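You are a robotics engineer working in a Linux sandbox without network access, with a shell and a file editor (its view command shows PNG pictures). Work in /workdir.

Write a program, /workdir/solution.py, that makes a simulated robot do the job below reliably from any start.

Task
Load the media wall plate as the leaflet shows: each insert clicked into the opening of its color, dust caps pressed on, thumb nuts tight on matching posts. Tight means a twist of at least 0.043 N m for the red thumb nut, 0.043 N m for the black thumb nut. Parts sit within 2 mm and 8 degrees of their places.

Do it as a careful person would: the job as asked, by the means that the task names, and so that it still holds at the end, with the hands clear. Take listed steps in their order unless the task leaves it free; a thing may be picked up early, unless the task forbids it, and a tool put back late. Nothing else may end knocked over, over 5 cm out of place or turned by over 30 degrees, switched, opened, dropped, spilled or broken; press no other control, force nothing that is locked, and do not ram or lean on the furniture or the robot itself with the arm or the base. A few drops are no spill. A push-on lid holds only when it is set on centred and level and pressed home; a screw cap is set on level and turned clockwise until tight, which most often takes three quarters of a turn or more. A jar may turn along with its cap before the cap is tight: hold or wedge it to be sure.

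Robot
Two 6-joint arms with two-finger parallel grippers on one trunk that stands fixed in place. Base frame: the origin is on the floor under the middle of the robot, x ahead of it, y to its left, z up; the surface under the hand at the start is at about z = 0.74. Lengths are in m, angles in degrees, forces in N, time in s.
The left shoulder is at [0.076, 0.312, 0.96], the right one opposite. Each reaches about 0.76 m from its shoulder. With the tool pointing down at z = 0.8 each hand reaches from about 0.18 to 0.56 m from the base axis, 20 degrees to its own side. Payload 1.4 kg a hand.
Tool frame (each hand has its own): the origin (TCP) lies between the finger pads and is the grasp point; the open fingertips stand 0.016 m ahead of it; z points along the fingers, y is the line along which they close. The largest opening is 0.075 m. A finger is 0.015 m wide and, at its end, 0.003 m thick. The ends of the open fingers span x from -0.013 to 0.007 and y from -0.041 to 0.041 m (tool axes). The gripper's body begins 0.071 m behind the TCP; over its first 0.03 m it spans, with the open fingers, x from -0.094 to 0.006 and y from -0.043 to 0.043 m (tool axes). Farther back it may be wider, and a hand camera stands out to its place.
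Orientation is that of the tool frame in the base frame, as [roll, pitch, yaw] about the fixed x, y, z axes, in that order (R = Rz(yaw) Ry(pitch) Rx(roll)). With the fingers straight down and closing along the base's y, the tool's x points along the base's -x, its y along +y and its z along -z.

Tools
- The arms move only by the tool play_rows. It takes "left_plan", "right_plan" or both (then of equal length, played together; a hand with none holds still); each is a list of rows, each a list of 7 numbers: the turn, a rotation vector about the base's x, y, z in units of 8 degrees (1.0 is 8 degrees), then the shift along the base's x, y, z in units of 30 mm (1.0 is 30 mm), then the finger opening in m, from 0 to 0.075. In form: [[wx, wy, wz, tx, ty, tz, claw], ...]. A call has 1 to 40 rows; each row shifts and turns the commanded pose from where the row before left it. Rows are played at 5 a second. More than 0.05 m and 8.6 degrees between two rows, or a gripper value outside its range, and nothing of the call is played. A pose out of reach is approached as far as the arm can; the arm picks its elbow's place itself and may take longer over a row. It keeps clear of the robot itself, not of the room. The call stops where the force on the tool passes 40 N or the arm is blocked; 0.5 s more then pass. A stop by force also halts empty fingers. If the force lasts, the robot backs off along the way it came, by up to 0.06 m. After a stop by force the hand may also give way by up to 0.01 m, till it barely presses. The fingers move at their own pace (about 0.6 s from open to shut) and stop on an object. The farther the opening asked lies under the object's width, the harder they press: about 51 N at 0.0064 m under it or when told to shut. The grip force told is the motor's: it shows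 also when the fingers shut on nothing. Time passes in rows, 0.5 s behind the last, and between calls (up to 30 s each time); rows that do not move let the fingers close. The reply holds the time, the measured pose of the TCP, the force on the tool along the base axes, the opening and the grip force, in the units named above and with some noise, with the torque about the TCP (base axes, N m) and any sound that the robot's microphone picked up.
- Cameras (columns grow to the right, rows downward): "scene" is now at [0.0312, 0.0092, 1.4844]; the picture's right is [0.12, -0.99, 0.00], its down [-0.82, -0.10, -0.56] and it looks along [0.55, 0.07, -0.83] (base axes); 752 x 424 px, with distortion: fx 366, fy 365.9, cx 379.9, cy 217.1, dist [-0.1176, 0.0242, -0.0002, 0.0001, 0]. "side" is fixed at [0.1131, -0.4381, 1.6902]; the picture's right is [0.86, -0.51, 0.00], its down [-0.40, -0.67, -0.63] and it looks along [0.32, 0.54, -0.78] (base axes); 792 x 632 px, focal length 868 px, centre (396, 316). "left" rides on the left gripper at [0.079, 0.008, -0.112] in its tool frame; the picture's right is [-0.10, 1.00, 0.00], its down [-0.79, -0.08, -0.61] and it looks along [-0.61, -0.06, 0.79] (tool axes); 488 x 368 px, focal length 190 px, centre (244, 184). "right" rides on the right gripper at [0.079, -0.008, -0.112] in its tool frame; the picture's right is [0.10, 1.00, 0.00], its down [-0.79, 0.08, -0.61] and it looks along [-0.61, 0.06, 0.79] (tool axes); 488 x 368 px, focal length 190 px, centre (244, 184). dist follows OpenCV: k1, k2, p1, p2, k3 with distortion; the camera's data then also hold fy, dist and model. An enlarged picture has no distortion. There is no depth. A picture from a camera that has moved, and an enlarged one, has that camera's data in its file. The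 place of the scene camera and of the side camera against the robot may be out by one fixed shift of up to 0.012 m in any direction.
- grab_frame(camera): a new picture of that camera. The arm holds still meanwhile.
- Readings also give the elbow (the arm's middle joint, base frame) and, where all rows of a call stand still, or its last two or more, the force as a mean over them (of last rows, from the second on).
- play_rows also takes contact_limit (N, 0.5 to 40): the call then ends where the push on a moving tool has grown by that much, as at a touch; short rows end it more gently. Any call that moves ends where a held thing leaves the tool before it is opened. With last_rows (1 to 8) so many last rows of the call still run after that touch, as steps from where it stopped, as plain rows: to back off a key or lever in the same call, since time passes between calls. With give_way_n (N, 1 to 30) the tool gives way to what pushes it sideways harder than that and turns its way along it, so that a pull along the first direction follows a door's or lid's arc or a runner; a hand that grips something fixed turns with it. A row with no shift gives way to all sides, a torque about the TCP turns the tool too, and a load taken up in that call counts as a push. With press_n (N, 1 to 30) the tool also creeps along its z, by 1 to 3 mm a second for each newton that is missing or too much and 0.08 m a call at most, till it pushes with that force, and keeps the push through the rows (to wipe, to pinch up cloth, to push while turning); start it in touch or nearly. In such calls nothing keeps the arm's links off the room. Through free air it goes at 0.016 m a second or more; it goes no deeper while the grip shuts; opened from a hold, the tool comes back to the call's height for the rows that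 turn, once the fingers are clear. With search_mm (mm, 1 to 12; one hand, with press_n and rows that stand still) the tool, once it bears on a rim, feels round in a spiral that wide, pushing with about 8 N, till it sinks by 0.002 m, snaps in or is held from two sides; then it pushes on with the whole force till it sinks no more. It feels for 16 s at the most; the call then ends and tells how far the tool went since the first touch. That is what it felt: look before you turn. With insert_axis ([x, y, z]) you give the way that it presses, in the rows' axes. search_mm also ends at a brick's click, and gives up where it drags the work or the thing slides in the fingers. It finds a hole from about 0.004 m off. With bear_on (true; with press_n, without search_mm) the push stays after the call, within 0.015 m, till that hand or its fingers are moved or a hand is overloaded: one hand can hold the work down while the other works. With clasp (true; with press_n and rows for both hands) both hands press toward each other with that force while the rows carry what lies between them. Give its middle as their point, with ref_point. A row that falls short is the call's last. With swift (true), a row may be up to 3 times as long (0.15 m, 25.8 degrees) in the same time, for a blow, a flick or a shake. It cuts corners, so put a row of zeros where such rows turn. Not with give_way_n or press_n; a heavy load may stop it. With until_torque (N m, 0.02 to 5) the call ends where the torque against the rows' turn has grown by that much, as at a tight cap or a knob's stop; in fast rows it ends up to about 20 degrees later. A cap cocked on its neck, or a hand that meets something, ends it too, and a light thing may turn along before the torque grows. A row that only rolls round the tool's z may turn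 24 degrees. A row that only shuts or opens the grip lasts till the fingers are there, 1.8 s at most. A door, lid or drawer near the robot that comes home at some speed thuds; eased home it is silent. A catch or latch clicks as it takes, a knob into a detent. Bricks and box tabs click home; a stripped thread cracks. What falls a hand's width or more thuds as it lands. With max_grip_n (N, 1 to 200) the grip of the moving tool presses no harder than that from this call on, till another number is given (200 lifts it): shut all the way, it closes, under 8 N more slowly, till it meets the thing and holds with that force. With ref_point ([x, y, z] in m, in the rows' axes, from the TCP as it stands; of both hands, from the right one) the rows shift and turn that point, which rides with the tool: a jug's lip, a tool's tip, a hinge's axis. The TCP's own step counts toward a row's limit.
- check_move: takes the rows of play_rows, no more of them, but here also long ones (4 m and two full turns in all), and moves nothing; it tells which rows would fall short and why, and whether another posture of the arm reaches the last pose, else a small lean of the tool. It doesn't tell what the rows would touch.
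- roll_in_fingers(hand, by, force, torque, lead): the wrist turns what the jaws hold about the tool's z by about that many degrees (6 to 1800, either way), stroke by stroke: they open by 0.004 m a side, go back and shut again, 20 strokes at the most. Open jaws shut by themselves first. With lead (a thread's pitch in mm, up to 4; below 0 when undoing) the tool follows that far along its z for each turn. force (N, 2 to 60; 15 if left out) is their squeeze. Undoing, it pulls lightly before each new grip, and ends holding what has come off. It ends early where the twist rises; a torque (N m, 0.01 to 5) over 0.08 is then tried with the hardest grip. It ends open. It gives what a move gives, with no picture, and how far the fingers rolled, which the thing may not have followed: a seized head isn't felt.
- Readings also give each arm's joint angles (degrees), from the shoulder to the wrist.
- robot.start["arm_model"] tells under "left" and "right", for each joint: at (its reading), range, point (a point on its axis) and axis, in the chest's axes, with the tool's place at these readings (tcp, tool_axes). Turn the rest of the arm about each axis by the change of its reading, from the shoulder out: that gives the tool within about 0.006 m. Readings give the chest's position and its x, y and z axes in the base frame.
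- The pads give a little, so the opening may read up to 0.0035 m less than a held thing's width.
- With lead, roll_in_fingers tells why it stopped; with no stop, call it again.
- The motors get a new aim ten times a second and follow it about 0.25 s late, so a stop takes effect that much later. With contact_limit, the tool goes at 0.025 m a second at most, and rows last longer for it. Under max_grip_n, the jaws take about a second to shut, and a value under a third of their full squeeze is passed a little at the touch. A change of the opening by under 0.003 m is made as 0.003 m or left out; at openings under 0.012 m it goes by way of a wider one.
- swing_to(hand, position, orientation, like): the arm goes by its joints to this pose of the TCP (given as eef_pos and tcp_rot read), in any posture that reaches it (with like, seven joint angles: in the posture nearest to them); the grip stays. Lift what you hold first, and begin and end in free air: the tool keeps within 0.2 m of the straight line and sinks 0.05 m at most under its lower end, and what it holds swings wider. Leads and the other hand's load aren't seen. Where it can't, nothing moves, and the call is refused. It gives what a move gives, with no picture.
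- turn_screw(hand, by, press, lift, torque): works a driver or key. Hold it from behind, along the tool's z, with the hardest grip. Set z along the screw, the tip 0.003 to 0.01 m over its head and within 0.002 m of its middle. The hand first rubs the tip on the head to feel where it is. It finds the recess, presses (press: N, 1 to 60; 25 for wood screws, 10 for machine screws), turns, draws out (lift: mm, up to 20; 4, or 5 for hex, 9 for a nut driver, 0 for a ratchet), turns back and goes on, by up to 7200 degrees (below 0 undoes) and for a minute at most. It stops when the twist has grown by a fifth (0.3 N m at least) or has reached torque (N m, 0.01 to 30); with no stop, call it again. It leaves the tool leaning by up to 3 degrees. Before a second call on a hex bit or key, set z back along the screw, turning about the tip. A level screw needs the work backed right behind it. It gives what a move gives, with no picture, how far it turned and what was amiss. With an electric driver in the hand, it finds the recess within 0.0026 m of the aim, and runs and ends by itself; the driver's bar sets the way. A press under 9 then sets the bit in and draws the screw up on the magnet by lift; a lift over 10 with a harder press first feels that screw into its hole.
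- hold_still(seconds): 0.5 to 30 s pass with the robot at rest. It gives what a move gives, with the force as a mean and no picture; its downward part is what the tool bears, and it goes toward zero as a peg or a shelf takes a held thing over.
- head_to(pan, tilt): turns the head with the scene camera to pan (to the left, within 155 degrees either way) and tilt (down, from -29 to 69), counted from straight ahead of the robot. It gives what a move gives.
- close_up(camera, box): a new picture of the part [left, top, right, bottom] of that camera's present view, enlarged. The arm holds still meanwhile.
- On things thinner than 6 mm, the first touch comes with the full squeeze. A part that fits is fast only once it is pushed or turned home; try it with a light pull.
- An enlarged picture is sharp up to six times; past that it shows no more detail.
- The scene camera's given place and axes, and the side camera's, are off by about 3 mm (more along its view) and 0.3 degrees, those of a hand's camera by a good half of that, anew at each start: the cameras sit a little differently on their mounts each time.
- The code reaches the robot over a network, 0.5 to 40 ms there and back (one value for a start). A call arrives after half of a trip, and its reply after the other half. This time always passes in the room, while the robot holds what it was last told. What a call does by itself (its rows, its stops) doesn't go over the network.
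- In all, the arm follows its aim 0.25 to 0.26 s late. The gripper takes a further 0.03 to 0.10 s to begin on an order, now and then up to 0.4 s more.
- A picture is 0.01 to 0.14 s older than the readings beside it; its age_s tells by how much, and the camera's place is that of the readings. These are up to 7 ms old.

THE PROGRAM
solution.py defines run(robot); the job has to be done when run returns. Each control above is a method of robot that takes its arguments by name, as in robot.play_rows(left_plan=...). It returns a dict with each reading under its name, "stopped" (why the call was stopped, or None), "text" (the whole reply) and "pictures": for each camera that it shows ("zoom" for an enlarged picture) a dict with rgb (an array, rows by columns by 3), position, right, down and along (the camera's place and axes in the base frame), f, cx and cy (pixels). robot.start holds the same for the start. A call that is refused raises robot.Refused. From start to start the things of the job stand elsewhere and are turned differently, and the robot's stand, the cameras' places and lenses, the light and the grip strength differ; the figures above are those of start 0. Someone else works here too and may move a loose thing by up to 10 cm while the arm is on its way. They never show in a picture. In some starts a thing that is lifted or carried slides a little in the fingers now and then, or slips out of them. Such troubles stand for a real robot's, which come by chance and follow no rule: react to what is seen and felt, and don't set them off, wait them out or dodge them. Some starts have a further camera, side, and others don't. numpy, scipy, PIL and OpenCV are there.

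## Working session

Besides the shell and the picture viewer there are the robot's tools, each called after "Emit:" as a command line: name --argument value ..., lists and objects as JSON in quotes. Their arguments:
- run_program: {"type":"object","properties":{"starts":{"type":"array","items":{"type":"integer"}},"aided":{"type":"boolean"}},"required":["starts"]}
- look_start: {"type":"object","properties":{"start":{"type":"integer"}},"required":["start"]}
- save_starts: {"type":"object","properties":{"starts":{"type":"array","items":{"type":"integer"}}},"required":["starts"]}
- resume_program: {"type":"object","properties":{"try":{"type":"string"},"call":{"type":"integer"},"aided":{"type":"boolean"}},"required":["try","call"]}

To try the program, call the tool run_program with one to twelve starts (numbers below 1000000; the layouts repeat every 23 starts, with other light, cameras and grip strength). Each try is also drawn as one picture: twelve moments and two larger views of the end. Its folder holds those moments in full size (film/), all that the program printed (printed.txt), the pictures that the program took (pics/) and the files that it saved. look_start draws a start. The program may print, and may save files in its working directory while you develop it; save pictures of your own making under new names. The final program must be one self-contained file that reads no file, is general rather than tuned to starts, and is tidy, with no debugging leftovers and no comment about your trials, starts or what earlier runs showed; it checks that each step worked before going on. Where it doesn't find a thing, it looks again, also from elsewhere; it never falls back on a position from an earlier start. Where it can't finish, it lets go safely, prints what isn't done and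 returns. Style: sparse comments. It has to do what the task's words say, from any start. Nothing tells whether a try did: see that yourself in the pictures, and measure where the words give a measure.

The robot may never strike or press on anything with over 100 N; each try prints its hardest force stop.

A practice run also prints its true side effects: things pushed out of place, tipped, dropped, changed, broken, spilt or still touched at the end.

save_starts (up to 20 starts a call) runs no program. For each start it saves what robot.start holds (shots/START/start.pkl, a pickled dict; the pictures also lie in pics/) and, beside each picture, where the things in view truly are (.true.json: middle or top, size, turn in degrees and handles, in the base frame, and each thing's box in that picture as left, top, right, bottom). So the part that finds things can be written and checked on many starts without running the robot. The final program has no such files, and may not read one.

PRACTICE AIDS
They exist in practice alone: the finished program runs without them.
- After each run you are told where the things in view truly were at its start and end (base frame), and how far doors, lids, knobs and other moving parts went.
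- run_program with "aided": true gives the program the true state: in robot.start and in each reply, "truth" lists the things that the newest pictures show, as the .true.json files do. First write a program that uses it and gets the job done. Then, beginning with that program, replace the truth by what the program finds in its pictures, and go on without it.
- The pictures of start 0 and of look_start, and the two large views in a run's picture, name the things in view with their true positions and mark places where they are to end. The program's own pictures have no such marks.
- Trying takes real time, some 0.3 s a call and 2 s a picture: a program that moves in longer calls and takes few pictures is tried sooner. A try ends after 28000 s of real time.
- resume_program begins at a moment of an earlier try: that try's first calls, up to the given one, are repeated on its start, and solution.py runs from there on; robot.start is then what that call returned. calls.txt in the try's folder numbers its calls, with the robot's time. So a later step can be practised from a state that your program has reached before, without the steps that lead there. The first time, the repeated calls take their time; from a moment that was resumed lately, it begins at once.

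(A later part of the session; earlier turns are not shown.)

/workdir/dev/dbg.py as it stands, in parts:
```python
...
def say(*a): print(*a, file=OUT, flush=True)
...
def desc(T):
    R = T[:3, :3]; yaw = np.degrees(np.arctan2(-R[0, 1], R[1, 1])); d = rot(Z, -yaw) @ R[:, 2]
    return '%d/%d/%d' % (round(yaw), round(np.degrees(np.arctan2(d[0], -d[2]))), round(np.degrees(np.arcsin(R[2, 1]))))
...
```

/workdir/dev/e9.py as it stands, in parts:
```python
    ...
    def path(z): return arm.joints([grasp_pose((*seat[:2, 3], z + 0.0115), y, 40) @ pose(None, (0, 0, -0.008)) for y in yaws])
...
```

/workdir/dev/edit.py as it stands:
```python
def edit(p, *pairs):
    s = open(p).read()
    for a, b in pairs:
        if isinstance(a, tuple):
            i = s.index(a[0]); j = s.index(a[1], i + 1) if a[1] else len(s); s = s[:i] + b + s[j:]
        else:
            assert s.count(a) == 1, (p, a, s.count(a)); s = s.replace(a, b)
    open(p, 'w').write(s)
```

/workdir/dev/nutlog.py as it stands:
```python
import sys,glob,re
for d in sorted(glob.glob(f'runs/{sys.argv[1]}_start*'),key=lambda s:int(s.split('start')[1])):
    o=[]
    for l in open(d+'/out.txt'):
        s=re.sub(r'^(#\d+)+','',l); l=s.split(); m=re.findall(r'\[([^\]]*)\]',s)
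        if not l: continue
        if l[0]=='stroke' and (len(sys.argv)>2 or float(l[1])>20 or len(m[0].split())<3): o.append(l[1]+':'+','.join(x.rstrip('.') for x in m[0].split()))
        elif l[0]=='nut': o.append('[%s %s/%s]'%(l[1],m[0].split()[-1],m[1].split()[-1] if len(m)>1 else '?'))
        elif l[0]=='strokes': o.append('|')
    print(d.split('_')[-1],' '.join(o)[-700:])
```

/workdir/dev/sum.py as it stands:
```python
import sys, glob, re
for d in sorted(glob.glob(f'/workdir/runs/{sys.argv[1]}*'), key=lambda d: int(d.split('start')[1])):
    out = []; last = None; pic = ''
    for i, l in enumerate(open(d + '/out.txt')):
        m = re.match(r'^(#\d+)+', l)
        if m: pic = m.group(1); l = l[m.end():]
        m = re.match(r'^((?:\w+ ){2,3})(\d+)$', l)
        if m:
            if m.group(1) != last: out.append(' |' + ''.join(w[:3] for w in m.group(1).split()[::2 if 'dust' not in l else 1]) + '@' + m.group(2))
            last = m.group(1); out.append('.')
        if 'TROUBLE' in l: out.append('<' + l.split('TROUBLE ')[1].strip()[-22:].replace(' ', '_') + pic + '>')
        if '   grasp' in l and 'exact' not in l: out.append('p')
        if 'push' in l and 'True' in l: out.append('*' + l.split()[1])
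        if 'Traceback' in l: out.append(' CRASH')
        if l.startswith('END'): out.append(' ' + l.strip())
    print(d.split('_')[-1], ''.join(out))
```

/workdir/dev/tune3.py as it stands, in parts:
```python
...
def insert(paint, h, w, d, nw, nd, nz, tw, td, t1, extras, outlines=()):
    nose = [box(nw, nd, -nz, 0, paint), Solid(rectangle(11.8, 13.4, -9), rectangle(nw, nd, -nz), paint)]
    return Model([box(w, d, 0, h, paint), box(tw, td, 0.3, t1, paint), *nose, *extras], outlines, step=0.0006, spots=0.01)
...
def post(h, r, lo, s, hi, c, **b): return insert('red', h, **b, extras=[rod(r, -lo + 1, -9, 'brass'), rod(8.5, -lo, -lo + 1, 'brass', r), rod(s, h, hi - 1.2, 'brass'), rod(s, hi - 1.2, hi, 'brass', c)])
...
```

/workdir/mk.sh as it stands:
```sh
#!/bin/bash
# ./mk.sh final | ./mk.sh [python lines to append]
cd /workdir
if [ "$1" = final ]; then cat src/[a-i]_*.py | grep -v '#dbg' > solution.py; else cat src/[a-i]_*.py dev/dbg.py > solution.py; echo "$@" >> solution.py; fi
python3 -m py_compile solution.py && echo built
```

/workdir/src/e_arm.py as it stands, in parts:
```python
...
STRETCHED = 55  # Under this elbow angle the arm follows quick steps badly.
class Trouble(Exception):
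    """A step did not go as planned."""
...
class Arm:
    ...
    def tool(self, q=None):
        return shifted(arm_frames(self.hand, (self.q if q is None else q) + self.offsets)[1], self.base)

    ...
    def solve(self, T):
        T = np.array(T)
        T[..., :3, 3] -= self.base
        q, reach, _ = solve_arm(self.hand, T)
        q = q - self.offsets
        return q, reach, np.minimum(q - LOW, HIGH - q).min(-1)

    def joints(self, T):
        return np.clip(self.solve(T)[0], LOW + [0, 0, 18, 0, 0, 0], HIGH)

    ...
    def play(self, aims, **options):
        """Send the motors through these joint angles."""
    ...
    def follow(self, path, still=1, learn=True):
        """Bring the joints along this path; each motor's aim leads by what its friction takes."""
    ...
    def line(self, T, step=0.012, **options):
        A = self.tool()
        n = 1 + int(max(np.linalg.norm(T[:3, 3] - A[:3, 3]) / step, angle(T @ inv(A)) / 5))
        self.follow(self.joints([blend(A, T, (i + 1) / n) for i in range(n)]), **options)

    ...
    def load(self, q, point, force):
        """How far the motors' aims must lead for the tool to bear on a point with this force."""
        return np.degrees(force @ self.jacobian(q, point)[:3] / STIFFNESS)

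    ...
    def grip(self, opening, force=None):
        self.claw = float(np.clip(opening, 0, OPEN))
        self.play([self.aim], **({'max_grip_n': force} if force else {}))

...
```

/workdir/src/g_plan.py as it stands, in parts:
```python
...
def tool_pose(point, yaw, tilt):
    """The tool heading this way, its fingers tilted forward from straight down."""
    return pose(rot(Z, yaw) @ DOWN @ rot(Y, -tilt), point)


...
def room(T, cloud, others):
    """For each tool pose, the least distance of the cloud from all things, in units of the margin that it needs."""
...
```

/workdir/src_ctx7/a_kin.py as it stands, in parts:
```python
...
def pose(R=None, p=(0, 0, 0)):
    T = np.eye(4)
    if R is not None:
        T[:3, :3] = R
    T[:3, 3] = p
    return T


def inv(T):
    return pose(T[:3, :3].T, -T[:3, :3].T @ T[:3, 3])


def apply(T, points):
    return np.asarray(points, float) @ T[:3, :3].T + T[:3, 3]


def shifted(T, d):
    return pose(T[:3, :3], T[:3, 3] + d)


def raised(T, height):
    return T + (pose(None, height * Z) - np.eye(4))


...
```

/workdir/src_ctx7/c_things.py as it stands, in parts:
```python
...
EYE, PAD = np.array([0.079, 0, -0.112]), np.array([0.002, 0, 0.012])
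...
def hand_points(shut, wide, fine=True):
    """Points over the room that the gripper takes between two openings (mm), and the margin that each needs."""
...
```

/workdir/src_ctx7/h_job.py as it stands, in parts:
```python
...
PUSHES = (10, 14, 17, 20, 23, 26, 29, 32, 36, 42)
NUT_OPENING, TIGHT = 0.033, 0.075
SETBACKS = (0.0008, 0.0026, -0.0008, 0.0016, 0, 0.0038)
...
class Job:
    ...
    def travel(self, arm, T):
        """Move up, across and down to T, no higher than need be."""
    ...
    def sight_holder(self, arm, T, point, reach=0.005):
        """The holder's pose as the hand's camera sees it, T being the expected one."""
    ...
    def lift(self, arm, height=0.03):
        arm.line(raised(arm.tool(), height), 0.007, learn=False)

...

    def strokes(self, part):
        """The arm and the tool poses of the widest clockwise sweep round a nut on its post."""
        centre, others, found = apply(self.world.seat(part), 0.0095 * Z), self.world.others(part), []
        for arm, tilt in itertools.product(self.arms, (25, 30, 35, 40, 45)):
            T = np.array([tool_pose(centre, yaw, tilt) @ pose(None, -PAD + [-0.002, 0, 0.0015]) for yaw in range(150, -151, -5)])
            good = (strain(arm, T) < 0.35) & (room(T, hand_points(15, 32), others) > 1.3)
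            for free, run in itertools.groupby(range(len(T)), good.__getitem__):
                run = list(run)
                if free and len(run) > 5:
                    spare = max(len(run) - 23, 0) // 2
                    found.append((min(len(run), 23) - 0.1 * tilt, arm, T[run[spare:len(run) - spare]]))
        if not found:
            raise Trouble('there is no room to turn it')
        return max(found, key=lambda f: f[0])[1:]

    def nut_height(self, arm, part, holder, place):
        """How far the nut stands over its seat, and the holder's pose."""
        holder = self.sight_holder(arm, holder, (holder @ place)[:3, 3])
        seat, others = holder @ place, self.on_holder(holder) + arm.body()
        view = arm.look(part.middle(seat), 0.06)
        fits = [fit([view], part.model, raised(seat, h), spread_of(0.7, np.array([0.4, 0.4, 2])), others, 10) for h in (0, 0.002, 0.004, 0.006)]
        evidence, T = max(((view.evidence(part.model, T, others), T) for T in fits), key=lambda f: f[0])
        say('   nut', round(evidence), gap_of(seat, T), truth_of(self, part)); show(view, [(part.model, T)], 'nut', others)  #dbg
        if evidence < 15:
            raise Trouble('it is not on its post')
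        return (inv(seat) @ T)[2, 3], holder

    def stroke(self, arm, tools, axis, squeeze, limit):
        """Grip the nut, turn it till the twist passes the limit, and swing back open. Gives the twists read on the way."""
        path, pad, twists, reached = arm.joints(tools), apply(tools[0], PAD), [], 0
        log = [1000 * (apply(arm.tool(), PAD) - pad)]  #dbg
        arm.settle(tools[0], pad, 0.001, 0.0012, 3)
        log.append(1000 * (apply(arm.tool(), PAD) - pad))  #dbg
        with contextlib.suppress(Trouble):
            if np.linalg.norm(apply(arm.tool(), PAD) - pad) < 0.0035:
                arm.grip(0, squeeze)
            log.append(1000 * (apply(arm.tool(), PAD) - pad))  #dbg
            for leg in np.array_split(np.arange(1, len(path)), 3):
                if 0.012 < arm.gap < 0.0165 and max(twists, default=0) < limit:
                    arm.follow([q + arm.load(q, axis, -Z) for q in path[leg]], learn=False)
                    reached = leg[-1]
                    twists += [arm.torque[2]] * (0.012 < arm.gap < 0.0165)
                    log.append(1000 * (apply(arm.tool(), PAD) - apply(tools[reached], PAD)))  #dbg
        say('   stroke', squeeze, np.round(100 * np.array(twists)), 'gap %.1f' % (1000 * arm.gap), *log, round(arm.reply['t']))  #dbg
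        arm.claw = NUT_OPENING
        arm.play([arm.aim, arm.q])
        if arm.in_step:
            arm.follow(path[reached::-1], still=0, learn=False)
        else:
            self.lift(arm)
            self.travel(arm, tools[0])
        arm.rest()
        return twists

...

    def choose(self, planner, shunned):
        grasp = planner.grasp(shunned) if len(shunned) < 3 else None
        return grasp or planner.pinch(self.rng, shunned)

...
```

```bash
cd /workdir && python3 - <<'E'
import sys; sys.path.insert(0,'dev')
from edit import edit
edit('src/h_job.py',
 (("    def strokes(self, part):", "    def nut_height("),
'''    def widest_sweep(self, part):
        """The arm and the tool poses of the widest clockwise sweep round a nut on its post."""
        centre, others, found = apply(self.world.seat(part), 0.0095 * Z), self.world.others(part), []
        for arm, tilt in itertools.product(self.arms, range(25, 56, 5)):
            T = np.array([tool_pose(centre, yaw, tilt) @ pose(None, -PAD + [-0.002, 0, 0.0015]) for yaw in range(150, -151, -5)])
            q, _, joint = arm.solve(T)
            good = (q[:, 2] > STRETCHED + 3) & (joint > 8) & (room(T, hand_points(15, 32), others) > 1.3)
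            for free, run in itertools.groupby(range(len(T)), good.__getitem__):
                run = list(run)
                if free and len(run) > 5:
                    spare = max(len(run) - 22, 0) // 2
                    found.append((min(len(run), 22) - 0.006 * tilt ** 2, arm, T[run[spare:len(run) - spare]]))
        if not found:
            raise Trouble('there is no room to turn it')
        return max(found, key=lambda f: f[0])[1:]

'''),
 (("    def stroke(self, arm, tools", "    def choose("),
'''    def stroke(self, arm, sweep, legs, squeeze):
        """Grip the nut, turn it along the sweep till it stops, and let go. Gives the twists read on the way, and the steps made."""
        axis, twists, steps = apply(sweep[0], PAD), [], 0
        log = [1000 * (apply(arm.tool(), PAD) - axis)]  #dbg
        with contextlib.suppress(Trouble):
            arm.grip(0, squeeze)
            for leg in np.array_split(arm.joints(sweep[1:]), legs):
                if 0.012 < arm.gap < 0.0165 and max(twists, default=0) < 1.5 * TIGHT:
                    arm.follow([q + arm.load(q, axis, -Z) for q in leg], learn=False)
                    steps += len(leg)
                    twists += [arm.torque[2]] * (0.012 < arm.gap < 0.0165)
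                    log.append(1000 * (apply(arm.tool(), PAD) - apply(sweep[steps], PAD)))  #dbg
        say('   stroke', squeeze, np.round(100 * np.array(twists)), 'gap %.1f' % (1000 * arm.gap), *log, round(arm.reply['t']))  #dbg
        arm.claw = NUT_OPENING
        arm.play([arm.aim, arm.q])
        if not arm.in_step:
            self.travel(arm, raised(sweep[steps], 0.03))
            arm.line(sweep[steps], 0.008)
        return twists, steps

    def screw(self, part):
        """Turn a nut that sits on its post, stroke by stroke, till it is down and bears the twist at which the fingers slip."""
        world, seen = self.world, []
        arm, tools = self.widest_sweep(part)
        place, seat, steps = inv(world.holder) @ world.seat(part), world.seat(part)[:3, 3], len(tools) - 1
        say('   strokes', arm.hand, desc(tools[0]), desc(tools[-1]), arm.lag.ravel())  #dbg
        arm.claw = NUT_OPENING
        for i in (0, steps // 2, steps):  # The arm's error changes along the sweep.
            self.travel(arm, raised(tools[i], 0.03))
            seen.append(self.sight_holder(arm, world.holder, seat, 0.012))
        holder, errors = seen[0], np.array([(T @ place - seen[0] @ place)[:3, 3] for T in seen])
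        tools[:, :3, 3] += np.vander(np.linspace(0, 1, len(tools)), 3) @ np.polyfit((0, 0.5, 1), errors, 2)
        heights, twists, trim, squeeze, tight = [0.006], [], np.zeros(3), 18, False
        for stroke in range(1600 // len(tools)):
            offset = (holder @ place)[:3, 3] - seat + 0.7 * max(heights[-1], 0) * Z
            if stroke == 0:
                arm.line(shifted(tools[-1], offset), 0.008)
            arm.follow(arm.joints([shifted(T, offset + trim) for T in tools[steps::-1]]), still=3, learn=False)
            trim = np.clip(trim - 0.6 * (apply(arm.tool(), PAD) - apply(tools[0], PAD) - offset), -0.007, 0.007)
            if stroke % 4 == 0 or tight:
                over, holder = self.nut_height(arm, part, holder, place)
                heights.append(over)
                if tight and over < 0.0012:
                    part.seated, part.pose = True, world.seat(part)
                    break
                if len(heights) > 5 and over > max(heights[-5] - 0.0008, 0.002):
                    raise Trouble('it does not run on its thread')
                squeeze = 18 if over > 0.002 else min(max(30, squeeze + 8 * (over < 0.001)), 60)
            offset = (holder @ place)[:3, 3] - seat + 0.7 * max(heights[-1], 0) * Z
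            sweep = [shifted(T, offset) for T in tools]
            if np.linalg.norm(apply(arm.tool(), PAD) - apply(sweep[0], PAD)) < 0.003:
                felt, steps = self.stroke(arm, sweep, 1 if heights[-1] > 0.002 else 3, squeeze)
                twists += felt
                tight = len(twists) > 4 and np.median(twists[-5:]) > TIGHT
            else:
                say('   stroke 0 [] skipped', 1000 * (apply(arm.tool(), PAD) - apply(sweep[0], PAD)), 1000 * trim)  #dbg
                steps = 0
            if steps < 5:
                steps = 5
                arm.follow(arm.joints(sweep[1:6]), still=0, learn=False)
        self.lift(arm, 0.04)

'''),
 ("NUT_OPENING, TIGHT = 0.033, 0.075", "NUT_OPENING, TIGHT = 0.033, 0.115"),
)
E
./mk.sh 'CAP=1300; ONLY=[5,9]'
```

```text
built
```

```bash
cd /workdir && ./mk.sh 'CAP=1150; ONLY=[4,8]'
```

```text
built
```

Emit:
run_program --starts '[0,1,3,4,5,6,10,11,12,14,16,7]' --aided true

```text
start 0: the program ran to its end; ended at 813 s after 505 calls; force stops 0; side effects: none; picture: runs/029_start0/film.png
truly, at the start (base frame, m): wall plate holder middle [0.55, 0.063, 0.76], turned -81.0 degrees; grey video coupler middle [0.564, 0.361, 0.783], turned -88.0 degrees; orange data jack middle [0.566, 0.311, 0.782], turned -88.0 degrees; blue data jack middle [0.568, 0.261, 0.782], turned -88.0 degrees; black speaker post middle [0.642, -0.134, 0.748], turned -106.0 degrees; white coax coupler middle [0.532, -0.164, 0.76], turned 93.0 degrees; red speaker post middle [0.644, -0.179, 0.748], turned 82.0 degrees; dust cap middle [0.567, 0.219, 0.752], turned -10.0 degrees; dust cap middle [0.534, 0.362, 0.758], turned 4.0 degrees; red thumb nut middle [0.438, -0.155, 0.748], turned 10.0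 degrees; black thumb nut middle [0.485, -0.091, 0.76], turned 163.0 degrees; jack parts board middle [0.534, 0.31, 0.758], turned -88.0 degrees
truly, at the end (base frame, m): wall plate holder middle [0.55, 0.063, 0.76], turned -81.0 degrees; grey video coupler middle [0.564, 0.361, 0.783], turned -88.0 degrees; orange data jack middle [0.566, 0.311, 0.782], turned -88.0 degrees; blue data jack middle [0.568, 0.261, 0.782], turned -88.0 degrees; black speaker post middle [0.642, -0.133, 0.748], turned -106.0 degrees; white coax coupler middle [0.532, -0.164, 0.76], turned 93.0 degrees; red speaker post middle [0.578, 0.021, 0.783], turned 97.0 degrees; dust cap middle [0.567, 0.219, 0.752], turned -10.0 degrees; dust cap middle [0.534, 0.362, 0.758], turned 4.0 degrees; red thumb nut middle [0.578, 0.021, 0.802], turned 62.0 degrees; black thumb nut middle [0.485, -0.091, 0.76], turned 163.0 degrees; jack parts board middle [0.534, 0.31, 0.758], turned -88.0 degrees
not done: ['blue data jack', 'orange data jack', 'white coax coupler', 'grey video coupler', 'black speaker post', 'dust cap', 'dust cap', 'black thumb nut']

start 1: the program ran to its end; ended at 751 s after 464 calls; force stops 0; side effects: none; picture: runs/029_start1/film.png
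truly, at the start (base frame, m): wall plate holder middle [0.551, 0.005, 0.76], turned -94.0 degrees; grey video coupler middle [0.572, 0.3, 0.783], turned -90.0 degrees; orange data jack middle [0.572, 0.25, 0.782], turned -90.0 degrees; blue data jack middle [0.572, 0.2, 0.782], turned -90.0 degrees; black speaker post middle [0.572, -0.16, 0.778], turned -90.0 degrees; white coax coupler middle [0.469, -0.2, 0.748], turned 82.0 degrees; red speaker post middle [0.439, -0.173, 0.748], turned -95.0 degrees; dust cap middle [0.604, 0.165, 0.752], turned -148.0 degrees; dust cap middle [0.49, 0.215, 0.758], turned 37.0 degrees; red thumb nut middle [0.526, -0.2, 0.76], turned -124.0 degrees; black thumb nut middle [0.51, -0.24, 0.76], turned -90.0 degrees; jack parts board middle [0.54, 0.25, 0.758], turned -90.0 degrees
truly, at the end (base frame, m): wall plate holder middle [0.551, 0.005, 0.76], turned -94.0 degrees; grey video coupler middle [0.572, 0.3, 0.783], turned -90.0 degrees; orange data jack middle [0.572, 0.25, 0.782], turned -90.0 degrees; blue data jack middle [0.572, 0.2, 0.782], turned -90.0 degrees; black speaker post middle [0.572, -0.16, 0.778], turned -90.0 degrees; white coax coupler middle [0.469, -0.2, 0.748], turned 82.0 degrees; red speaker post middle [0.568, -0.042, 0.783], turned -95.0 degrees; dust cap middle [0.604, 0.165, 0.752], turned -148.0 degrees; dust cap middle [0.49, 0.215, 0.758], turned 37.0 degrees; red thumb nut middle [0.568, -0.042, 0.802], turned -10.0 degrees; black thumb nut middle [0.51, -0.24, 0.76], turned -90.0 degrees
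not done: ['blue data jack', 'orange data jack', 'white coax coupler', 'grey video coupler', 'black speaker post', 'dust cap', 'dust cap', 'black thumb nut']

start 3: the program ran to its end; ended at 793 s after 540 calls; force stops 0; side effects: none; picture: runs/029_start3/film.png
truly, at the start (base frame, m): wall plate holder middle [0.552, 0.008, 0.76], turned -90.0 degrees; grey video coupler middle [0.572, 0.324, 0.783], turned -83.0 degrees; orange data jack middle [0.578, 0.274, 0.782], turned -83.0 degrees; blue data jack middle [0.585, 0.224, 0.782], turned -83.0 degrees; black speaker post middle [0.541, -0.171, 0.76], turned -73.0 degrees; white coax coupler middle [0.499, -0.111, 0.75], turned 90.0 degrees; red speaker post middle [0.636, -0.143, 0.75], turned 10.0 degrees; dust cap middle [0.469, 0.349, 0.749], turned 75.0 degrees; dust cap middle [0.509, 0.166, 0.749], turned 6.0 degrees; red thumb nut middle [0.523, -0.217, 0.76], turned -134.0 degrees; black thumb nut middle [0.442, -0.214, 0.748], turned 95.0 degrees; jack parts board middle [0.546, 0.27, 0.758], turned -83.0 degrees; post parts board middle [0.54, -0.21, 0.758], turned -90.0 degrees
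truly, at the end (base frame, m): wall plate holder middle [0.551, 0.008, 0.76], turned -90.0 degrees; grey video coupler middle [0.572, 0.324, 0.783], turned -83.0 degrees; orange data jack middle [0.578, 0.274, 0.782], turned -83.0 degrees; blue data jack middle [0.585, 0.224, 0.782], turned -83.0 degrees; black speaker post middle [0.541, -0.171, 0.76], turned -74.0 degrees; white coax coupler middle [0.499, -0.111, 0.75], turned 90.0 degrees; red speaker post middle [0.572, -0.038, 0.783], turned -90.0 degrees; dust cap middle [0.469, 0.349, 0.749], turned 75.0 degrees; dust cap middle [0.509, 0.166, 0.749], turned 6.0 degrees; red thumb nut middle [0.572, -0.038, 0.802], turned -160.0 degrees; black thumb nut middle [0.442, -0.214, 0.748], turned 95.0 degrees
not done: ['blue data jack', 'orange data jack', 'white coax coupler', 'grey video coupler', 'black speaker post', 'dust cap', 'dust cap', 'black thumb nut']

start 4: the program ran to its end; ended at 756 s after 468 calls; force stops 0; side effects: none; picture: runs/029_start4/film.png
truly, at the start (base frame, m): wall plate holder middle [0.564, -0.073, 0.76], turned -93.0 degrees; grey video coupler middle [0.578, 0.195, 0.783], turned -88.0 degrees; orange data jack middle [0.58, 0.145, 0.782], turned -88.0 degrees; blue data jack middle [0.582, 0.095, 0.782], turned -88.0 degrees; black speaker post middle [0.531, -0.269, 0.76], turned 40.0 degrees; white coax coupler middle [0.631, -0.234, 0.75], turned 30.0 degrees; red speaker post middle [0.453, -0.26, 0.748], turned -77.0 degrees; dust cap middle [0.499, 0.075, 0.758], turned -154.0 degrees; dust cap middle [0.517, 0.208, 0.758], turned -139.0 degrees; red thumb nut middle [0.554, -0.222, 0.748], turned -99.0 degrees; black thumb nut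 middle [0.51, -0.34, 0.76], turned -90.0 degrees; post parts board middle [0.54, -0.31, 0.758], turned -90.0 degrees; jack parts board middle [0.548, 0.143, 0.758], turned -88.0 degrees
truly, at the end (base frame, m): wall plate holder middle [0.564, -0.073, 0.76], turned -93.0 degrees; grey video coupler middle [0.578, 0.195, 0.783], turned -88.0 degrees; orange data jack middle [0.58, 0.145, 0.782], turned -88.0 degrees; blue data jack middle [0.582, 0.095, 0.782], turned -88.0 degrees; black speaker post middle [0.531, -0.27, 0.76], turned 39.0 degrees; white coax coupler middle [0.631, -0.234, 0.75], turned 30.0 degrees; red speaker post middle [0.583, -0.12, 0.783], turned -93.0 degrees; dust cap middle [0.499, 0.075, 0.758], turned -154.0 degrees; dust cap middle [0.517, 0.208, 0.758], turned -139.0 degrees; red thumb nut middle [0.583, -0.12, 0.802], turned -40.0 degrees; black thumb nut middle [0.51, -0.341, 0.76], turned -90.0 degrees; post parts board middle [0.54, -0.311, 0.758], turned -90.0 degrees
not done: ['blue data jack', 'orange data jack', 'white coax coupler', 'grey video coupler', 'black speaker post', 'dust cap', 'dust cap', 'black thumb nut']

start 5: the program ran to its end; ended at 1150 s after 831 calls; force stops 0; side effects: red thumb nut is still touched; picture: runs/029_start5/film.png
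truly, at the start (base frame, m): wall plate holder middle [0.544, -0.019, 0.76], turned -85.0 degrees; grey video coupler middle [0.58, 0.247, 0.783], turned -102.0 degrees; orange data jack middle [0.569, 0.198, 0.782], turned -102.0 degrees; blue data jack middle [0.559, 0.149, 0.782], turned -102.0 degrees; black speaker post middle [0.526, -0.222, 0.76], turned -75.0 degrees; white coax coupler middle [0.505, -0.164, 0.751], turned 85.0 degrees; red speaker post middle [0.615, -0.275, 0.748], turned 92.0 degrees; dust cap middle [0.604, 0.141, 0.746], turned -144.0 degrees; dust cap middle [0.502, 0.182, 0.758], turned -102.0 degrees; red thumb nut middle [0.482, -0.214, 0.76], turned 8.0 degrees; black thumb nut middle [0.51, -0.29, 0.76], turned -90.0 degrees; jack parts board middle [0.538, 0.205, 0.758], turned -102.0 degrees; post parts board middle [0.54, -0.26, 0.758], turned -90.0 degrees
truly, at the end (base frame, m): wall plate holder middle [0.521, -0.018, 0.76], turned -93.0 degrees; grey video coupler middle [0.58, 0.247, 0.783], turned -102.0 degrees; orange data jack middle [0.569, 0.198, 0.782], turned -102.0 degrees; blue data jack middle [0.559, 0.149, 0.782], turned -102.0 degrees; black speaker post middle [0.525, -0.222, 0.76], turned -78.0 degrees; white coax coupler middle [0.505, -0.164, 0.751], turned 85.0 degrees; red speaker post middle [0.539, -0.065, 0.783], turned -94.0 degrees; dust cap middle [0.604, 0.141, 0.746], turned -144.0 degrees; dust cap middle [0.502, 0.182, 0.758], turned -102.0 degrees; red thumb nut middle [0.539, -0.065, 0.805], turned 158.0 degrees; black thumb nut middle [0.509, -0.29, 0.76], turned -90.0 degrees; post parts board middle [0.539, -0.26, 0.758], turned -90.0 degrees; jack parts board middle [0.538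, 0.205, 0.758], turned -102.0 degrees; wall plate leaflet middle [0.803, 0.067, 0.873], turned -90.0 degrees
^^^^^^^^^^^^^^^^^^^^^^^^^^^^^^^^^^^
  File "solution.py", line 730, in read
    check_time(reply)  #dbg
    ~~~~~~~~~~^^^^^^^
  File "solution.py", line 1928, in check_time
    if r['t'] > CAP: raise RuntimeError('time cap')
                     ^^^^^^^^^^^^^^^^^^^^^^^^^^^^^^
RuntimeError: time cap

start 6: the program ran to its end; ended at 794 s after 475 calls; force stops 0; side effects: none; picture: runs/029_start6/film.png
truly, at the start (base frame, m): wall plate holder middle [0.545, 0.041, 0.76], turned -90.0 degrees; grey video coupler middle [0.574, 0.317, 0.783], turned -92.0 degrees; orange data jack middle [0.572, 0.267, 0.782], turned -92.0 degrees; blue data jack middle [0.57, 0.217, 0.782], turned -92.0 degrees; black speaker post middle [0.508, -0.214, 0.76], turned 52.0 degrees; white coax coupler middle [0.488, -0.146, 0.76], turned 154.0 degrees; red speaker post middle [0.619, -0.085, 0.748], turned 123.0 degrees; dust cap middle [0.51, 0.328, 0.758], turned -6.0 degrees; dust cap middle [0.531, 0.2, 0.758], turned 66.0 degrees; red thumb nut middle [0.549, -0.122, 0.748], turned 124.0 degrees; black thumb nut middle [0.472, -0.192, 0.748], turned 77.0 degrees; jack parts board middle [0.54, 0.268, 0.758], turned -92.0 degrees
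truly, at the end (base frame, m): wall plate holder middle [0.545, 0.041, 0.76], turned -90.0 degrees; grey video coupler middle [0.574, 0.317, 0.783], turned -92.0 degrees; orange data jack middle [0.572, 0.267, 0.782], turned -92.0 degrees; blue data jack middle [0.57, 0.217, 0.782], turned -92.0 degrees; black speaker post middle [0.509, -0.215, 0.76], turned 35.0 degrees; white coax coupler middle [0.488, -0.147, 0.76], turned 154.0 degrees; red speaker post middle [0.566, -0.005, 0.783], turned 91.0 degrees; dust cap middle [0.51, 0.328, 0.758], turned -6.0 degrees; dust cap middle [0.531, 0.2, 0.758], turned 66.0 degrees; red thumb nut middle [0.566, -0.005, 0.802], turned -145.0 degrees; black thumb nut middle [0.472, -0.192, 0.748], turned 77.0 degrees
not done: ['blue data jack', 'orange data jack', 'white coax coupler', 'grey video coupler', 'black speaker post', 'dust cap', 'dust cap', 'black thumb nut']

start 10: the program ran to its end; ended at 730 s after 427 calls; force stops 0; side effects: none; picture: runs/029_start10/film.png
truly, at the start (base frame, m): wall plate holder middle [0.552, 0.028, 0.76], turned -94.0 degrees; grey video coupler middle [0.548, 0.302, 0.783], turned -84.0 degrees; orange data jack middle [0.554, 0.253, 0.782], turned -84.0 degrees; blue data jack middle [0.56, 0.203, 0.782], turned -84.0 degrees; black speaker post middle [0.592, -0.107, 0.75], turned 72.0 degrees; white coax coupler middle [0.505, -0.189, 0.76], turned -171.0 degrees; red speaker post middle [0.504, -0.135, 0.76], turned 118.0 degrees; dust cap middle [0.475, 0.148, 0.749], turned -64.0 degrees; dust cap middle [0.496, 0.299, 0.758], turned 111.0 degrees; red thumb nut middle [0.471, -0.193, 0.748], turned -99.0 degrees; black thumb nut middle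 [0.51, -0.24, 0.76], turned -90.0 degrees; jack parts board middle [0.522, 0.249, 0.758], turned -84.0 degrees; post parts board middle [0.54, -0.21, 0.758], turned -90.0 degrees
truly, at the end (base frame, m): wall plate holder middle [0.552, 0.028, 0.76], turned -94.0 degrees; grey video coupler middle [0.548, 0.302, 0.783], turned -84.0 degrees; orange data jack middle [0.554, 0.253, 0.782], turned -84.0 degrees; blue data jack middle [0.56, 0.203, 0.782], turned -84.0 degrees; black speaker post middle [0.592, -0.107, 0.75], turned 72.0 degrees; white coax coupler middle [0.505, -0.189, 0.76], turned -169.0 degrees; red speaker post middle [0.57, -0.019, 0.783], turned -93.0 degrees; dust cap middle [0.475, 0.148, 0.749], turned -64.0 degrees; dust cap middle [0.496, 0.299, 0.758], turned 111.0 degrees; red thumb nut middle [0.57, -0.019, 0.802], turned -106.0 degrees; black thumb nut middle [0.51, -0.24, 0.76], turned -90.0 degrees
not done: ['blue data jack', 'orange data jack', 'white coax coupler', 'grey video coupler', 'black speaker post', 'dust cap', 'dust cap', 'black thumb nut']

start 11: the program ran to its end; ended at 1152 s after 757 calls; force stops 0; side effects: none; picture: runs/029_start11/film.png
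truly, at the start (base frame, m): wall plate holder middle [0.563, -0.065, 0.76], turned -93.0 degrees; grey video coupler middle [0.567, 0.195, 0.783], turned -92.0 degrees; orange data jack middle [0.565, 0.145, 0.782], turned -92.0 degrees; blue data jack middle [0.563, 0.095, 0.782], turned -92.0 degrees; black speaker post middle [0.503, -0.31, 0.76], turned 145.0 degrees; white coax coupler middle [0.526, -0.233, 0.76], turned 83.0 degrees; red speaker post middle [0.539, -0.311, 0.76], turned 75.0 degrees; dust cap middle [0.501, 0.125, 0.758], turned 157.0 degrees; dust cap middle [0.485, 0.221, 0.758], turned -83.0 degrees; red thumb nut middle [0.588, -0.222, 0.748], turned -119.0 degrees; black thumb nut middle [0.452, -0.275, 0.747], turned 32.0 degrees; post parts board middle [0.54, -0.31, 0.758], turned -90.0 degrees; jack parts board middle [0.533, 0.146, 0.758], turned -92.0 degrees
truly, at the end (base frame, m): wall plate holder middle [0.557, -0.067, 0.76], turned -96.0 degrees; grey video coupler middle [0.567, 0.195, 0.783], turned -92.0 degrees; orange data jack middle [0.565, 0.145, 0.782], turned -92.0 degrees; blue data jack middle [0.563, 0.095, 0.782], turned -92.0 degrees; black speaker post middle [0.517, -0.302, 0.76], turned 139.0 degrees; white coax coupler middle [0.548, -0.229, 0.76], turned 36.0 degrees; red speaker post middle [0.573, -0.115, 0.783], turned 84.0 degrees; dust cap middle [0.501, 0.125, 0.758], turned 157.0 degrees; dust cap middle [0.485, 0.221, 0.758], turned -83.0 degrees; red thumb nut middle [0.573, -0.115, 0.802], turned 150.0 degrees; black thumb nut middle [0.452, -0.275, 0.747], turned 32.0 degrees; post parts board middle [0.554, -0.307, 0.758], turned -96.0 degrees; jack parts board middle [0.533, 0.146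, 0.758], turned -92.0 degrees; wall plate leaflet middle [0.798, 0.075, 0.873], turned -95.0 degrees
^^^^^^^^^^^^^^^^^^^^^^^^^^^^^^^^^^^
  File "solution.py", line 730, in read
    check_time(reply)  #dbg
    ~~~~~~~~~~^^^^^^^
  File "solution.py", line 1928, in check_time
    if r['t'] > CAP: raise RuntimeError('time cap')
                     ^^^^^^^^^^^^^^^^^^^^^^^^^^^^^^
RuntimeError: time cap

start 12: the program ran to its end; ended at 840 s after 554 calls; force stops 0; side effects: none; picture: runs/029_start12/film.png
truly, at the start (base frame, m): wall plate holder middle [0.561, 0.028, 0.76], turned -88.0 degrees; grey video coupler middle [0.534, 0.329, 0.783], turned -68.0 degrees; orange data jack middle [0.552, 0.283, 0.782], turned -68.0 degrees; blue data jack middle [0.571, 0.236, 0.782], turned -68.0 degrees; black speaker post middle [0.527, -0.142, 0.76], turned -28.0 degrees; white coax coupler middle [0.611, -0.221, 0.748], turned -93.0 degrees; red speaker post middle [0.453, -0.139, 0.75], turned -174.0 degrees; dust cap middle [0.478, 0.329, 0.758], turned 175.0 degrees; dust cap middle [0.52, 0.202, 0.758], turned -175.0 degrees; red thumb nut middle [0.461, -0.218, 0.747], turned -104.0 degrees; black thumb nut middle [0.608, -0.293, 0.748], turned -112.0 degrees; jack parts board middle [0.523, 0.271, 0.758], turned -68.0 degrees; post parts board middle [0.54, -0.21, 0.758], turned -90.0 degrees
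truly, at the end (base frame, m): wall plate holder middle [0.561, 0.028, 0.76], turned -89.0 degrees; grey video coupler middle [0.534, 0.329, 0.783], turned -68.0 degrees; orange data jack middle [0.552, 0.283, 0.782], turned -68.0 degrees; blue data jack middle [0.571, 0.236, 0.782], turned -68.0 degrees; black speaker post middle [0.527, -0.142, 0.76], turned -28.0 degrees; white coax coupler middle [0.611, -0.221, 0.748], turned -93.0 degrees; red speaker post middle [0.583, -0.017, 0.783], turned -90.0 degrees; dust cap middle [0.478, 0.329, 0.758], turned 175.0 degrees; dust cap middle [0.52, 0.202, 0.758], turned -175.0 degrees; red thumb nut middle [0.583, -0.017, 0.802], turned 38.0 degrees; black thumb nut middle [0.608, -0.293, 0.748], turned -112.0 degrees; jack parts board middle [0.523, 0.271, 0.758], turned -68.0 degrees
not done: ['blue data jack', 'orange data jack', 'white coax coupler', 'grey video coupler', 'black speaker post', 'dust cap', 'dust cap', 'black thumb nut']

start 14: the program ran to its end; ended at 609 s after 362 calls; force stops 0; side effects: none; picture: runs/029_start14/film.png
truly, at the start (base frame, m): wall plate holder middle [0.544, -0.08, 0.76], turned -86.0 degrees; grey video coupler middle [0.564, 0.232, 0.783], turned -81.0 degrees; orange data jack middle [0.572, 0.183, 0.782], turned -81.0 degrees; blue data jack middle [0.58, 0.134, 0.782], turned -81.0 degrees; black speaker post middle [0.533, -0.25, 0.76], turned 57.0 degrees; white coax coupler middle [0.619, -0.327, 0.75], turned -31.0 degrees; red speaker post middle [0.572, -0.36, 0.778], turned -90.0 degrees; dust cap middle [0.471, 0.17, 0.753], turned 63.0 degrees; dust cap middle [0.47, 0.076, 0.746], turned 56.0 degrees; red thumb nut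 middle [0.52, -0.289, 0.76], turned 76.0 degrees; black thumb nut middle [0.51, -0.34, 0.76], turned -90.0 degrees; jack parts board middle [0.541, 0.178, 0.758], turned -81.0 degrees; post parts board middle [0.54, -0.31, 0.758], turned -90.0 degrees
truly, at the end (base frame, m): wall plate holder middle [0.544, -0.08, 0.76], turned -87.0 degrees; grey video coupler middle [0.564, 0.232, 0.783], turned -81.0 degrees; orange data jack middle [0.572, 0.183, 0.782], turned -81.0 degrees; blue data jack middle [0.58, 0.134, 0.782], turned -81.0 degrees; black speaker post middle [0.533, -0.25, 0.76], turned 59.0 degrees; white coax coupler middle [0.619, -0.327, 0.75], turned -31.0 degrees; red speaker post middle [0.568, -0.125, 0.783], turned -86.0 degrees; dust cap middle [0.471, 0.17, 0.753], turned 63.0 degrees; dust cap middle [0.47, 0.076, 0.746], turned 56.0 degrees; red thumb nut middle [0.568, -0.125, 0.802], turned -16.0 degrees; black thumb nut middle [0.51, -0.34, 0.76], turned -90.0 degrees; post parts board middle [0.54, -0.31, 0.758], turned -90.0 degrees
not done: ['blue data jack', 'orange data jack', 'white coax coupler', 'grey video coupler', 'black speaker post', 'dust cap', 'dust cap', 'black thumb nut']

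start 16: the program ran to its end; ended at 764 s after 586 calls; force stops 0; side effects: none; picture: runs/029_start16/film.png
truly, at the start (base frame, m): wall plate holder middle [0.591, -0.002, 0.76], turned -87.0 degrees; grey video coupler middle [0.569, 0.307, 0.783], turned -88.0 degrees; orange data jack middle [0.571, 0.257, 0.782], turned -88.0 degrees; blue data jack middle [0.573, 0.207, 0.782], turned -88.0 degrees; black speaker post middle [0.513, -0.141, 0.76], turned 154.0 degrees; white coax coupler middle [0.572, -0.21, 0.779], turned -90.0 degrees; red speaker post middle [0.532, -0.219, 0.76], turned 71.0 degrees; dust cap middle [0.483, 0.364, 0.746], turned 88.0 degrees; dust cap middle [0.641, 0.285, 0.746], turned -110.0 degrees; red thumb nut middle [0.611, -0.16, 0.747], turned 44.0 degrees; black thumb nut middle [0.487, -0.217, 0.76], turned -109.0 degrees; jack parts board middle [0.539, 0.256, 0.758], turned -88.0 degrees; post parts board middle [0.54, -0.21, 0.758], turned -90.0 degrees
truly, at the end (base frame, m): wall plate holder middle [0.591, -0.002, 0.76], turned -87.0 degrees; grey video coupler middle [0.569, 0.307, 0.783], turned -88.0 degrees; orange data jack middle [0.571, 0.257, 0.782], turned -88.0 degrees; blue data jack middle [0.573, 0.207, 0.782], turned -88.0 degrees; black speaker post middle [0.513, -0.141, 0.76], turned 156.0 degrees; white coax coupler middle [0.571, -0.21, 0.779], turned -90.0 degrees; red speaker post middle [0.614, -0.047, 0.783], turned 94.0 degrees; dust cap middle [0.483, 0.364, 0.746], turned 88.0 degrees; dust cap middle [0.641, 0.285, 0.746], turned -110.0 degrees; red thumb nut middle [0.614, -0.047, 0.808], turned 130.0 degrees; black thumb nut middle [0.486, -0.218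, 0.76], turned -108.0 degrees
not done: ['blue data jack', 'orange data jack', 'white coax coupler', 'grey video coupler', 'black speaker post', 'dust cap', 'dust cap', 'red thumb nut', 'black thumb nut']

start 7: the program ran to its end; ended at 843 s after 529 calls; force stops 0; side effects: none; picture: runs/029_start7/film.png
truly, at the start (base frame, m): wall plate holder middle [0.549, 0.126, 0.76], turned -98.0 degrees; grey video coupler middle [0.572, 0.4, 0.783], turned -90.0 degrees; orange data jack middle [0.572, 0.35, 0.782], turned -90.0 degrees; blue data jack middle [0.572, 0.3, 0.782], turned -90.0 degrees; black speaker post middle [0.612, -0.103, 0.748], turned -114.0 degrees; white coax coupler middle [0.476, -0.001, 0.75], turned 115.0 degrees; red speaker post middle [0.572, -0.16, 0.778], turned -90.0 degrees; dust cap middle [0.459, 0.283, 0.749], turned -32.0 degrees; dust cap middle [0.498, 0.421, 0.758], turned 168.0 degrees; red thumb nut middle [0.51, -0.08, 0.76], turned -90.0 degrees; black thumb nut middle [0.51, -0.14, 0.76], turned -90.0 degrees; jack parts board middle [0.54, 0.35, 0.758], turned -90.0 degrees
truly, at the end (base frame, m): wall plate holder middle [0.549, 0.126, 0.76], turned -98.0 degrees; grey video coupler middle [0.572, 0.4, 0.783], turned -90.0 degrees; orange data jack middle [0.572, 0.35, 0.782], turned -90.0 degrees; blue data jack middle [0.572, 0.3, 0.782], turned -90.0 degrees; black speaker post middle [0.612, -0.103, 0.748], turned -114.0 degrees; white coax coupler middle [0.476, -0.001, 0.75], turned 115.0 degrees; red speaker post middle [0.564, 0.078, 0.783], turned -97.0 degrees; dust cap middle [0.459, 0.283, 0.749], turned -32.0 degrees; dust cap middle [0.498, 0.421, 0.758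], turned 168.0 degrees; red thumb nut middle [0.564, 0.078, 0.802], turned -165.0 degrees; black thumb nut middle [0.542, -0.092, 0.76], turned -89.0 degrees; jack parts board middle [0.54, 0.35, 0.758], turned -90.0 degrees
not done: ['blue data jack', 'orange data jack', 'white coax coupler', 'grey video coupler', 'black speaker post', 'dust cap', 'dust cap', 'black thumb nut']
```

```bash
cd /workdir; python3 dev/sum.py 029 | cut -c1-250; python3 dev/nutlog.py 029 | cut -c1-420
```

```text
start0  |redpos@86...*23 |rednut@282... END real 853 cpu 50
start1  |redpos@82...*23 |rednut@265.. END real 772 cpu 46
start3  |redpos@83...*20 |rednut@314.. END real 847 cpu 51
start4  |redpos@86...*20 |rednut@239.. END real 779 cpu 48
start5  |redpos@89..<s_now_the_measured_one#45>.....p<s_now_the_measured_one#102>. |rednut@888.. CRASH END real 1240 cpu 105
start6  |redpos@90.p..*14 |rednut@277.. END real 848 cpu 53
start7  |redpos@87..*26 |rednut@310... END real 892 cpu 54
start10  |redpos@85...*23 |rednut@277.. END real 717 cpu 45
start11  |redpos@85..<_is_not_where_it_stood#44> |rednut@326.<e_not_where_they_stood#47>.p... CRASH END real 1114 cpu 74
start12  |redpos@90..*17 |rednut@309.<not_where_it_should_be#51>.. END real 906 cpu 74
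start14  |redpos@84.*14 |rednut@178.. END real 639 cpu 42
start16  |redpos@82..<_is_not_where_it_stood#26>..*20 |rednut@417.p<not_where_it_should_be#65>..<_not_where_it_was_seen#84>.<_not_where_it_was_seen#87>.<_not_where_it_was_seen#90>.<_not_where_it_was_seen#93>.<_not_where_it_was_seen#96>.<ngers_cannot_
start0 | [84 6.6/6.1] 18:3 18:0 18:5 18:2 [83 5.6/5.1] 18:5 18:2 18:7 18:6 [81 4.8/4.1] 18:6 18:6 18:0 18:2 [85 3.7/3.1] 18:4 18:3 18:7 18:4 [78 2.8/2.1] 18:6 18:3 18:6 18:7 [82 1.7/1.1] 30:6,9,5 30:2,3,1 30:2,3,2 30:7,4,12 [71 0.7/0.1] 38:31 38:34 [69 0.7/0.1]
start1 | [80 6.3/6.1] 0: 18:7 18:4 18:6 [75 5.7/6.1] 18:6 18:6 18:3 18:2 [79 4.6/5.1] 18:6 18:4 18:5 18:5 [77 3.8/4.1] 18:4 18:2 18:6 18:5 [79 2.6/3.1] 18:2 18:1 18:7 18:0 [81 1.7/2.1] 30:1,4,4 30:2,7,6 30:4,5,3 30:-2,3,1 [83 0.7/1.1] 38:5,2,4 38:5,11,14 38:30 38:31 [74 0.3/0.1]
start3 | [82 6.6/6.1] 0: 18:2 18:3 18:3 [81 5.6/5.1] 18:5 18:7 18:-2 18:4 [82 4.6/4.1] 18:2 18:6 18:4 18:3 [80 3.6/3.1] 18:3 18:5 18:6 18:1 [78 2.7/2.1] 18:4 18:6 18:2 18:5 [77 1.7/1.1] 30:5,7,3 30:3,5,3 30:2,5,9 30:3,8,3 [67 0.7/0.1] 38:2,11,28 38:27 38:25 [73 0.5/0.1]
start4 | [88 6.3/6.1] 18:3 18:2 18:5 18:5 [82 5.4/5.1] 18:5 18:4 18:6 18:4 [84 4.2/4.1] 18:4 18:2 18:5 18:3 [88 3.1/3.1] 18:9 18:6 18:3 18:3 [93 2./2.1] 30:3,4,2 30:5,2,4 30:3,4,3 30:5,2,6 [92 1./1.1] 38:5,6,6 38:3,6,10 38:10 0: [80 0.5/0.1] 0: 46:9,27 46:6,26 46:13,27 [89 0.3/0.1]
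start5 | [88 6.3/6.1] 0: 18:8 18:4 18:2 [90 5.2/5.1] 18:4 18:4 18:2 18:6 [92 3.8/4.1] 18:5 18:2 18:4
start6 | [64 6.6/6.1] 18:5 18:2 18:-2 18:2 [67 5.6/5.1] 18:6 18:7 18:0 18:8 [68 4.6/4.1] 18:5 18:6 18:5 18:4 [66 3.7/3.1] 18:7 18:3 18:5 18:5 [60 2.6/2.1] 18:4 18:1 18:4 18:5 [62 1.6/1.1] 30:6,4,3 30:5,5,9 30:3,4,8 30:8,10,31 [54 0.8/0.1] 38:14,24 [53 0.7/0.1]
start7 | [78 6.3/6.1] 0: 18:1 18:5 18:6 [74 5.4/5.1] 18:0 18:9 18:2 18:3 [69 4.3/4.1] 18:4 18:1 18:4 18:6 [65 3.3/3.1] 18:6 18:4 18:4 18:3 [73 1.9/2.1] 30:3,8,5 30:7,4,0 30:4,5,2 30:2,4,5 [70 0.9/1.1] 38:4,8,6 38:2,11,23 38:11,16,24 [69 0.3/0.1]
start10 | [83 6.5/6.1] 18:5 18:2 18:4 18:4 [82 5.4/5.1] 18:2 18:6 18:4 18:6 [81 4.2/4.1] 18:2 18:6 18:3 18:8 [81 3.1/3.1] 18:3 18:6 18:4 18:1 [74 2.1/2.1] 18:2 18:2 18:5 18:5 [67 1./1.1] 30:8,8,2 30:-1,5,11 30:29 30:30 [75 0.5/0.1] 38:34 [67 0.4/0.1]
start11 | [86 6.3/6.1] 18:5 18:2 18:0 0: [85 5.5/5.1] 18:0 18:4 18:5 18:5 [87 4.3/4.1] 18:3 18:3 18:2 18:2 [89 3.3/3.1] 18:2 18:2 0: 18:1 [83 2.5/2.1] 18:6 18:2 18:6 18:2 [94 1.2/1.1] 30:1,5,5 30:3,8,6 0: 0: [90 0.9/1.1] 38:7,6,3 38:5,13,26 0: 0: [90 0.4/0.1] 0: 0: 0: 0: [85 0.3/0.1] 0: 0: 0: 0: [89 0.2/0.1] 0: 0: 0: 0: [89 0.3/0.1] 0: 0: 0: 0: [88 0.5/0.1] 0: 0: 0: 0: [88 0.3/0.1] 0: 0: 0: 0: [90 0.3/0.1] 0: 0: 0: 0
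start12 | [80 6.6/6.1] 0: 18:7 18:7 18:4 [81 5.7/5.1] 18:5 18:4 18:2 18:7 [80 4.6/4.1] 18:6 18:5 18:8 18:8 [76 3.6/3.1] 18:2 18:3 18:2 18:4 [76 2.7/2.1] 18:3 18:6 18:5 18:8 [73 1.5/1.1] 30:6,7,4 30:5,4,6 30:6,6,4 30:4,7,8 [63 0.7/0.1] 38:8,33 38:26 38:23 [67 0.5/0.1]
start14 | [90 6.5/6.1] 18:8 18:2 18:3 18:4 [86 5.3/5.1] 18:5 18:3 18:5 18:0 [84 4.2/4.1] 18:7 18:8 18:6 18:3 [85 2.9/3.1] 18:6 18:4 18:5 18:4 [86 1.8/1.1] 30:5,6,4 30:5,4,4 30:3,8,7 30:7,23 [87 0.5/0.1] 38:27 38:33 [88 0.5/0.1]
start16 
```

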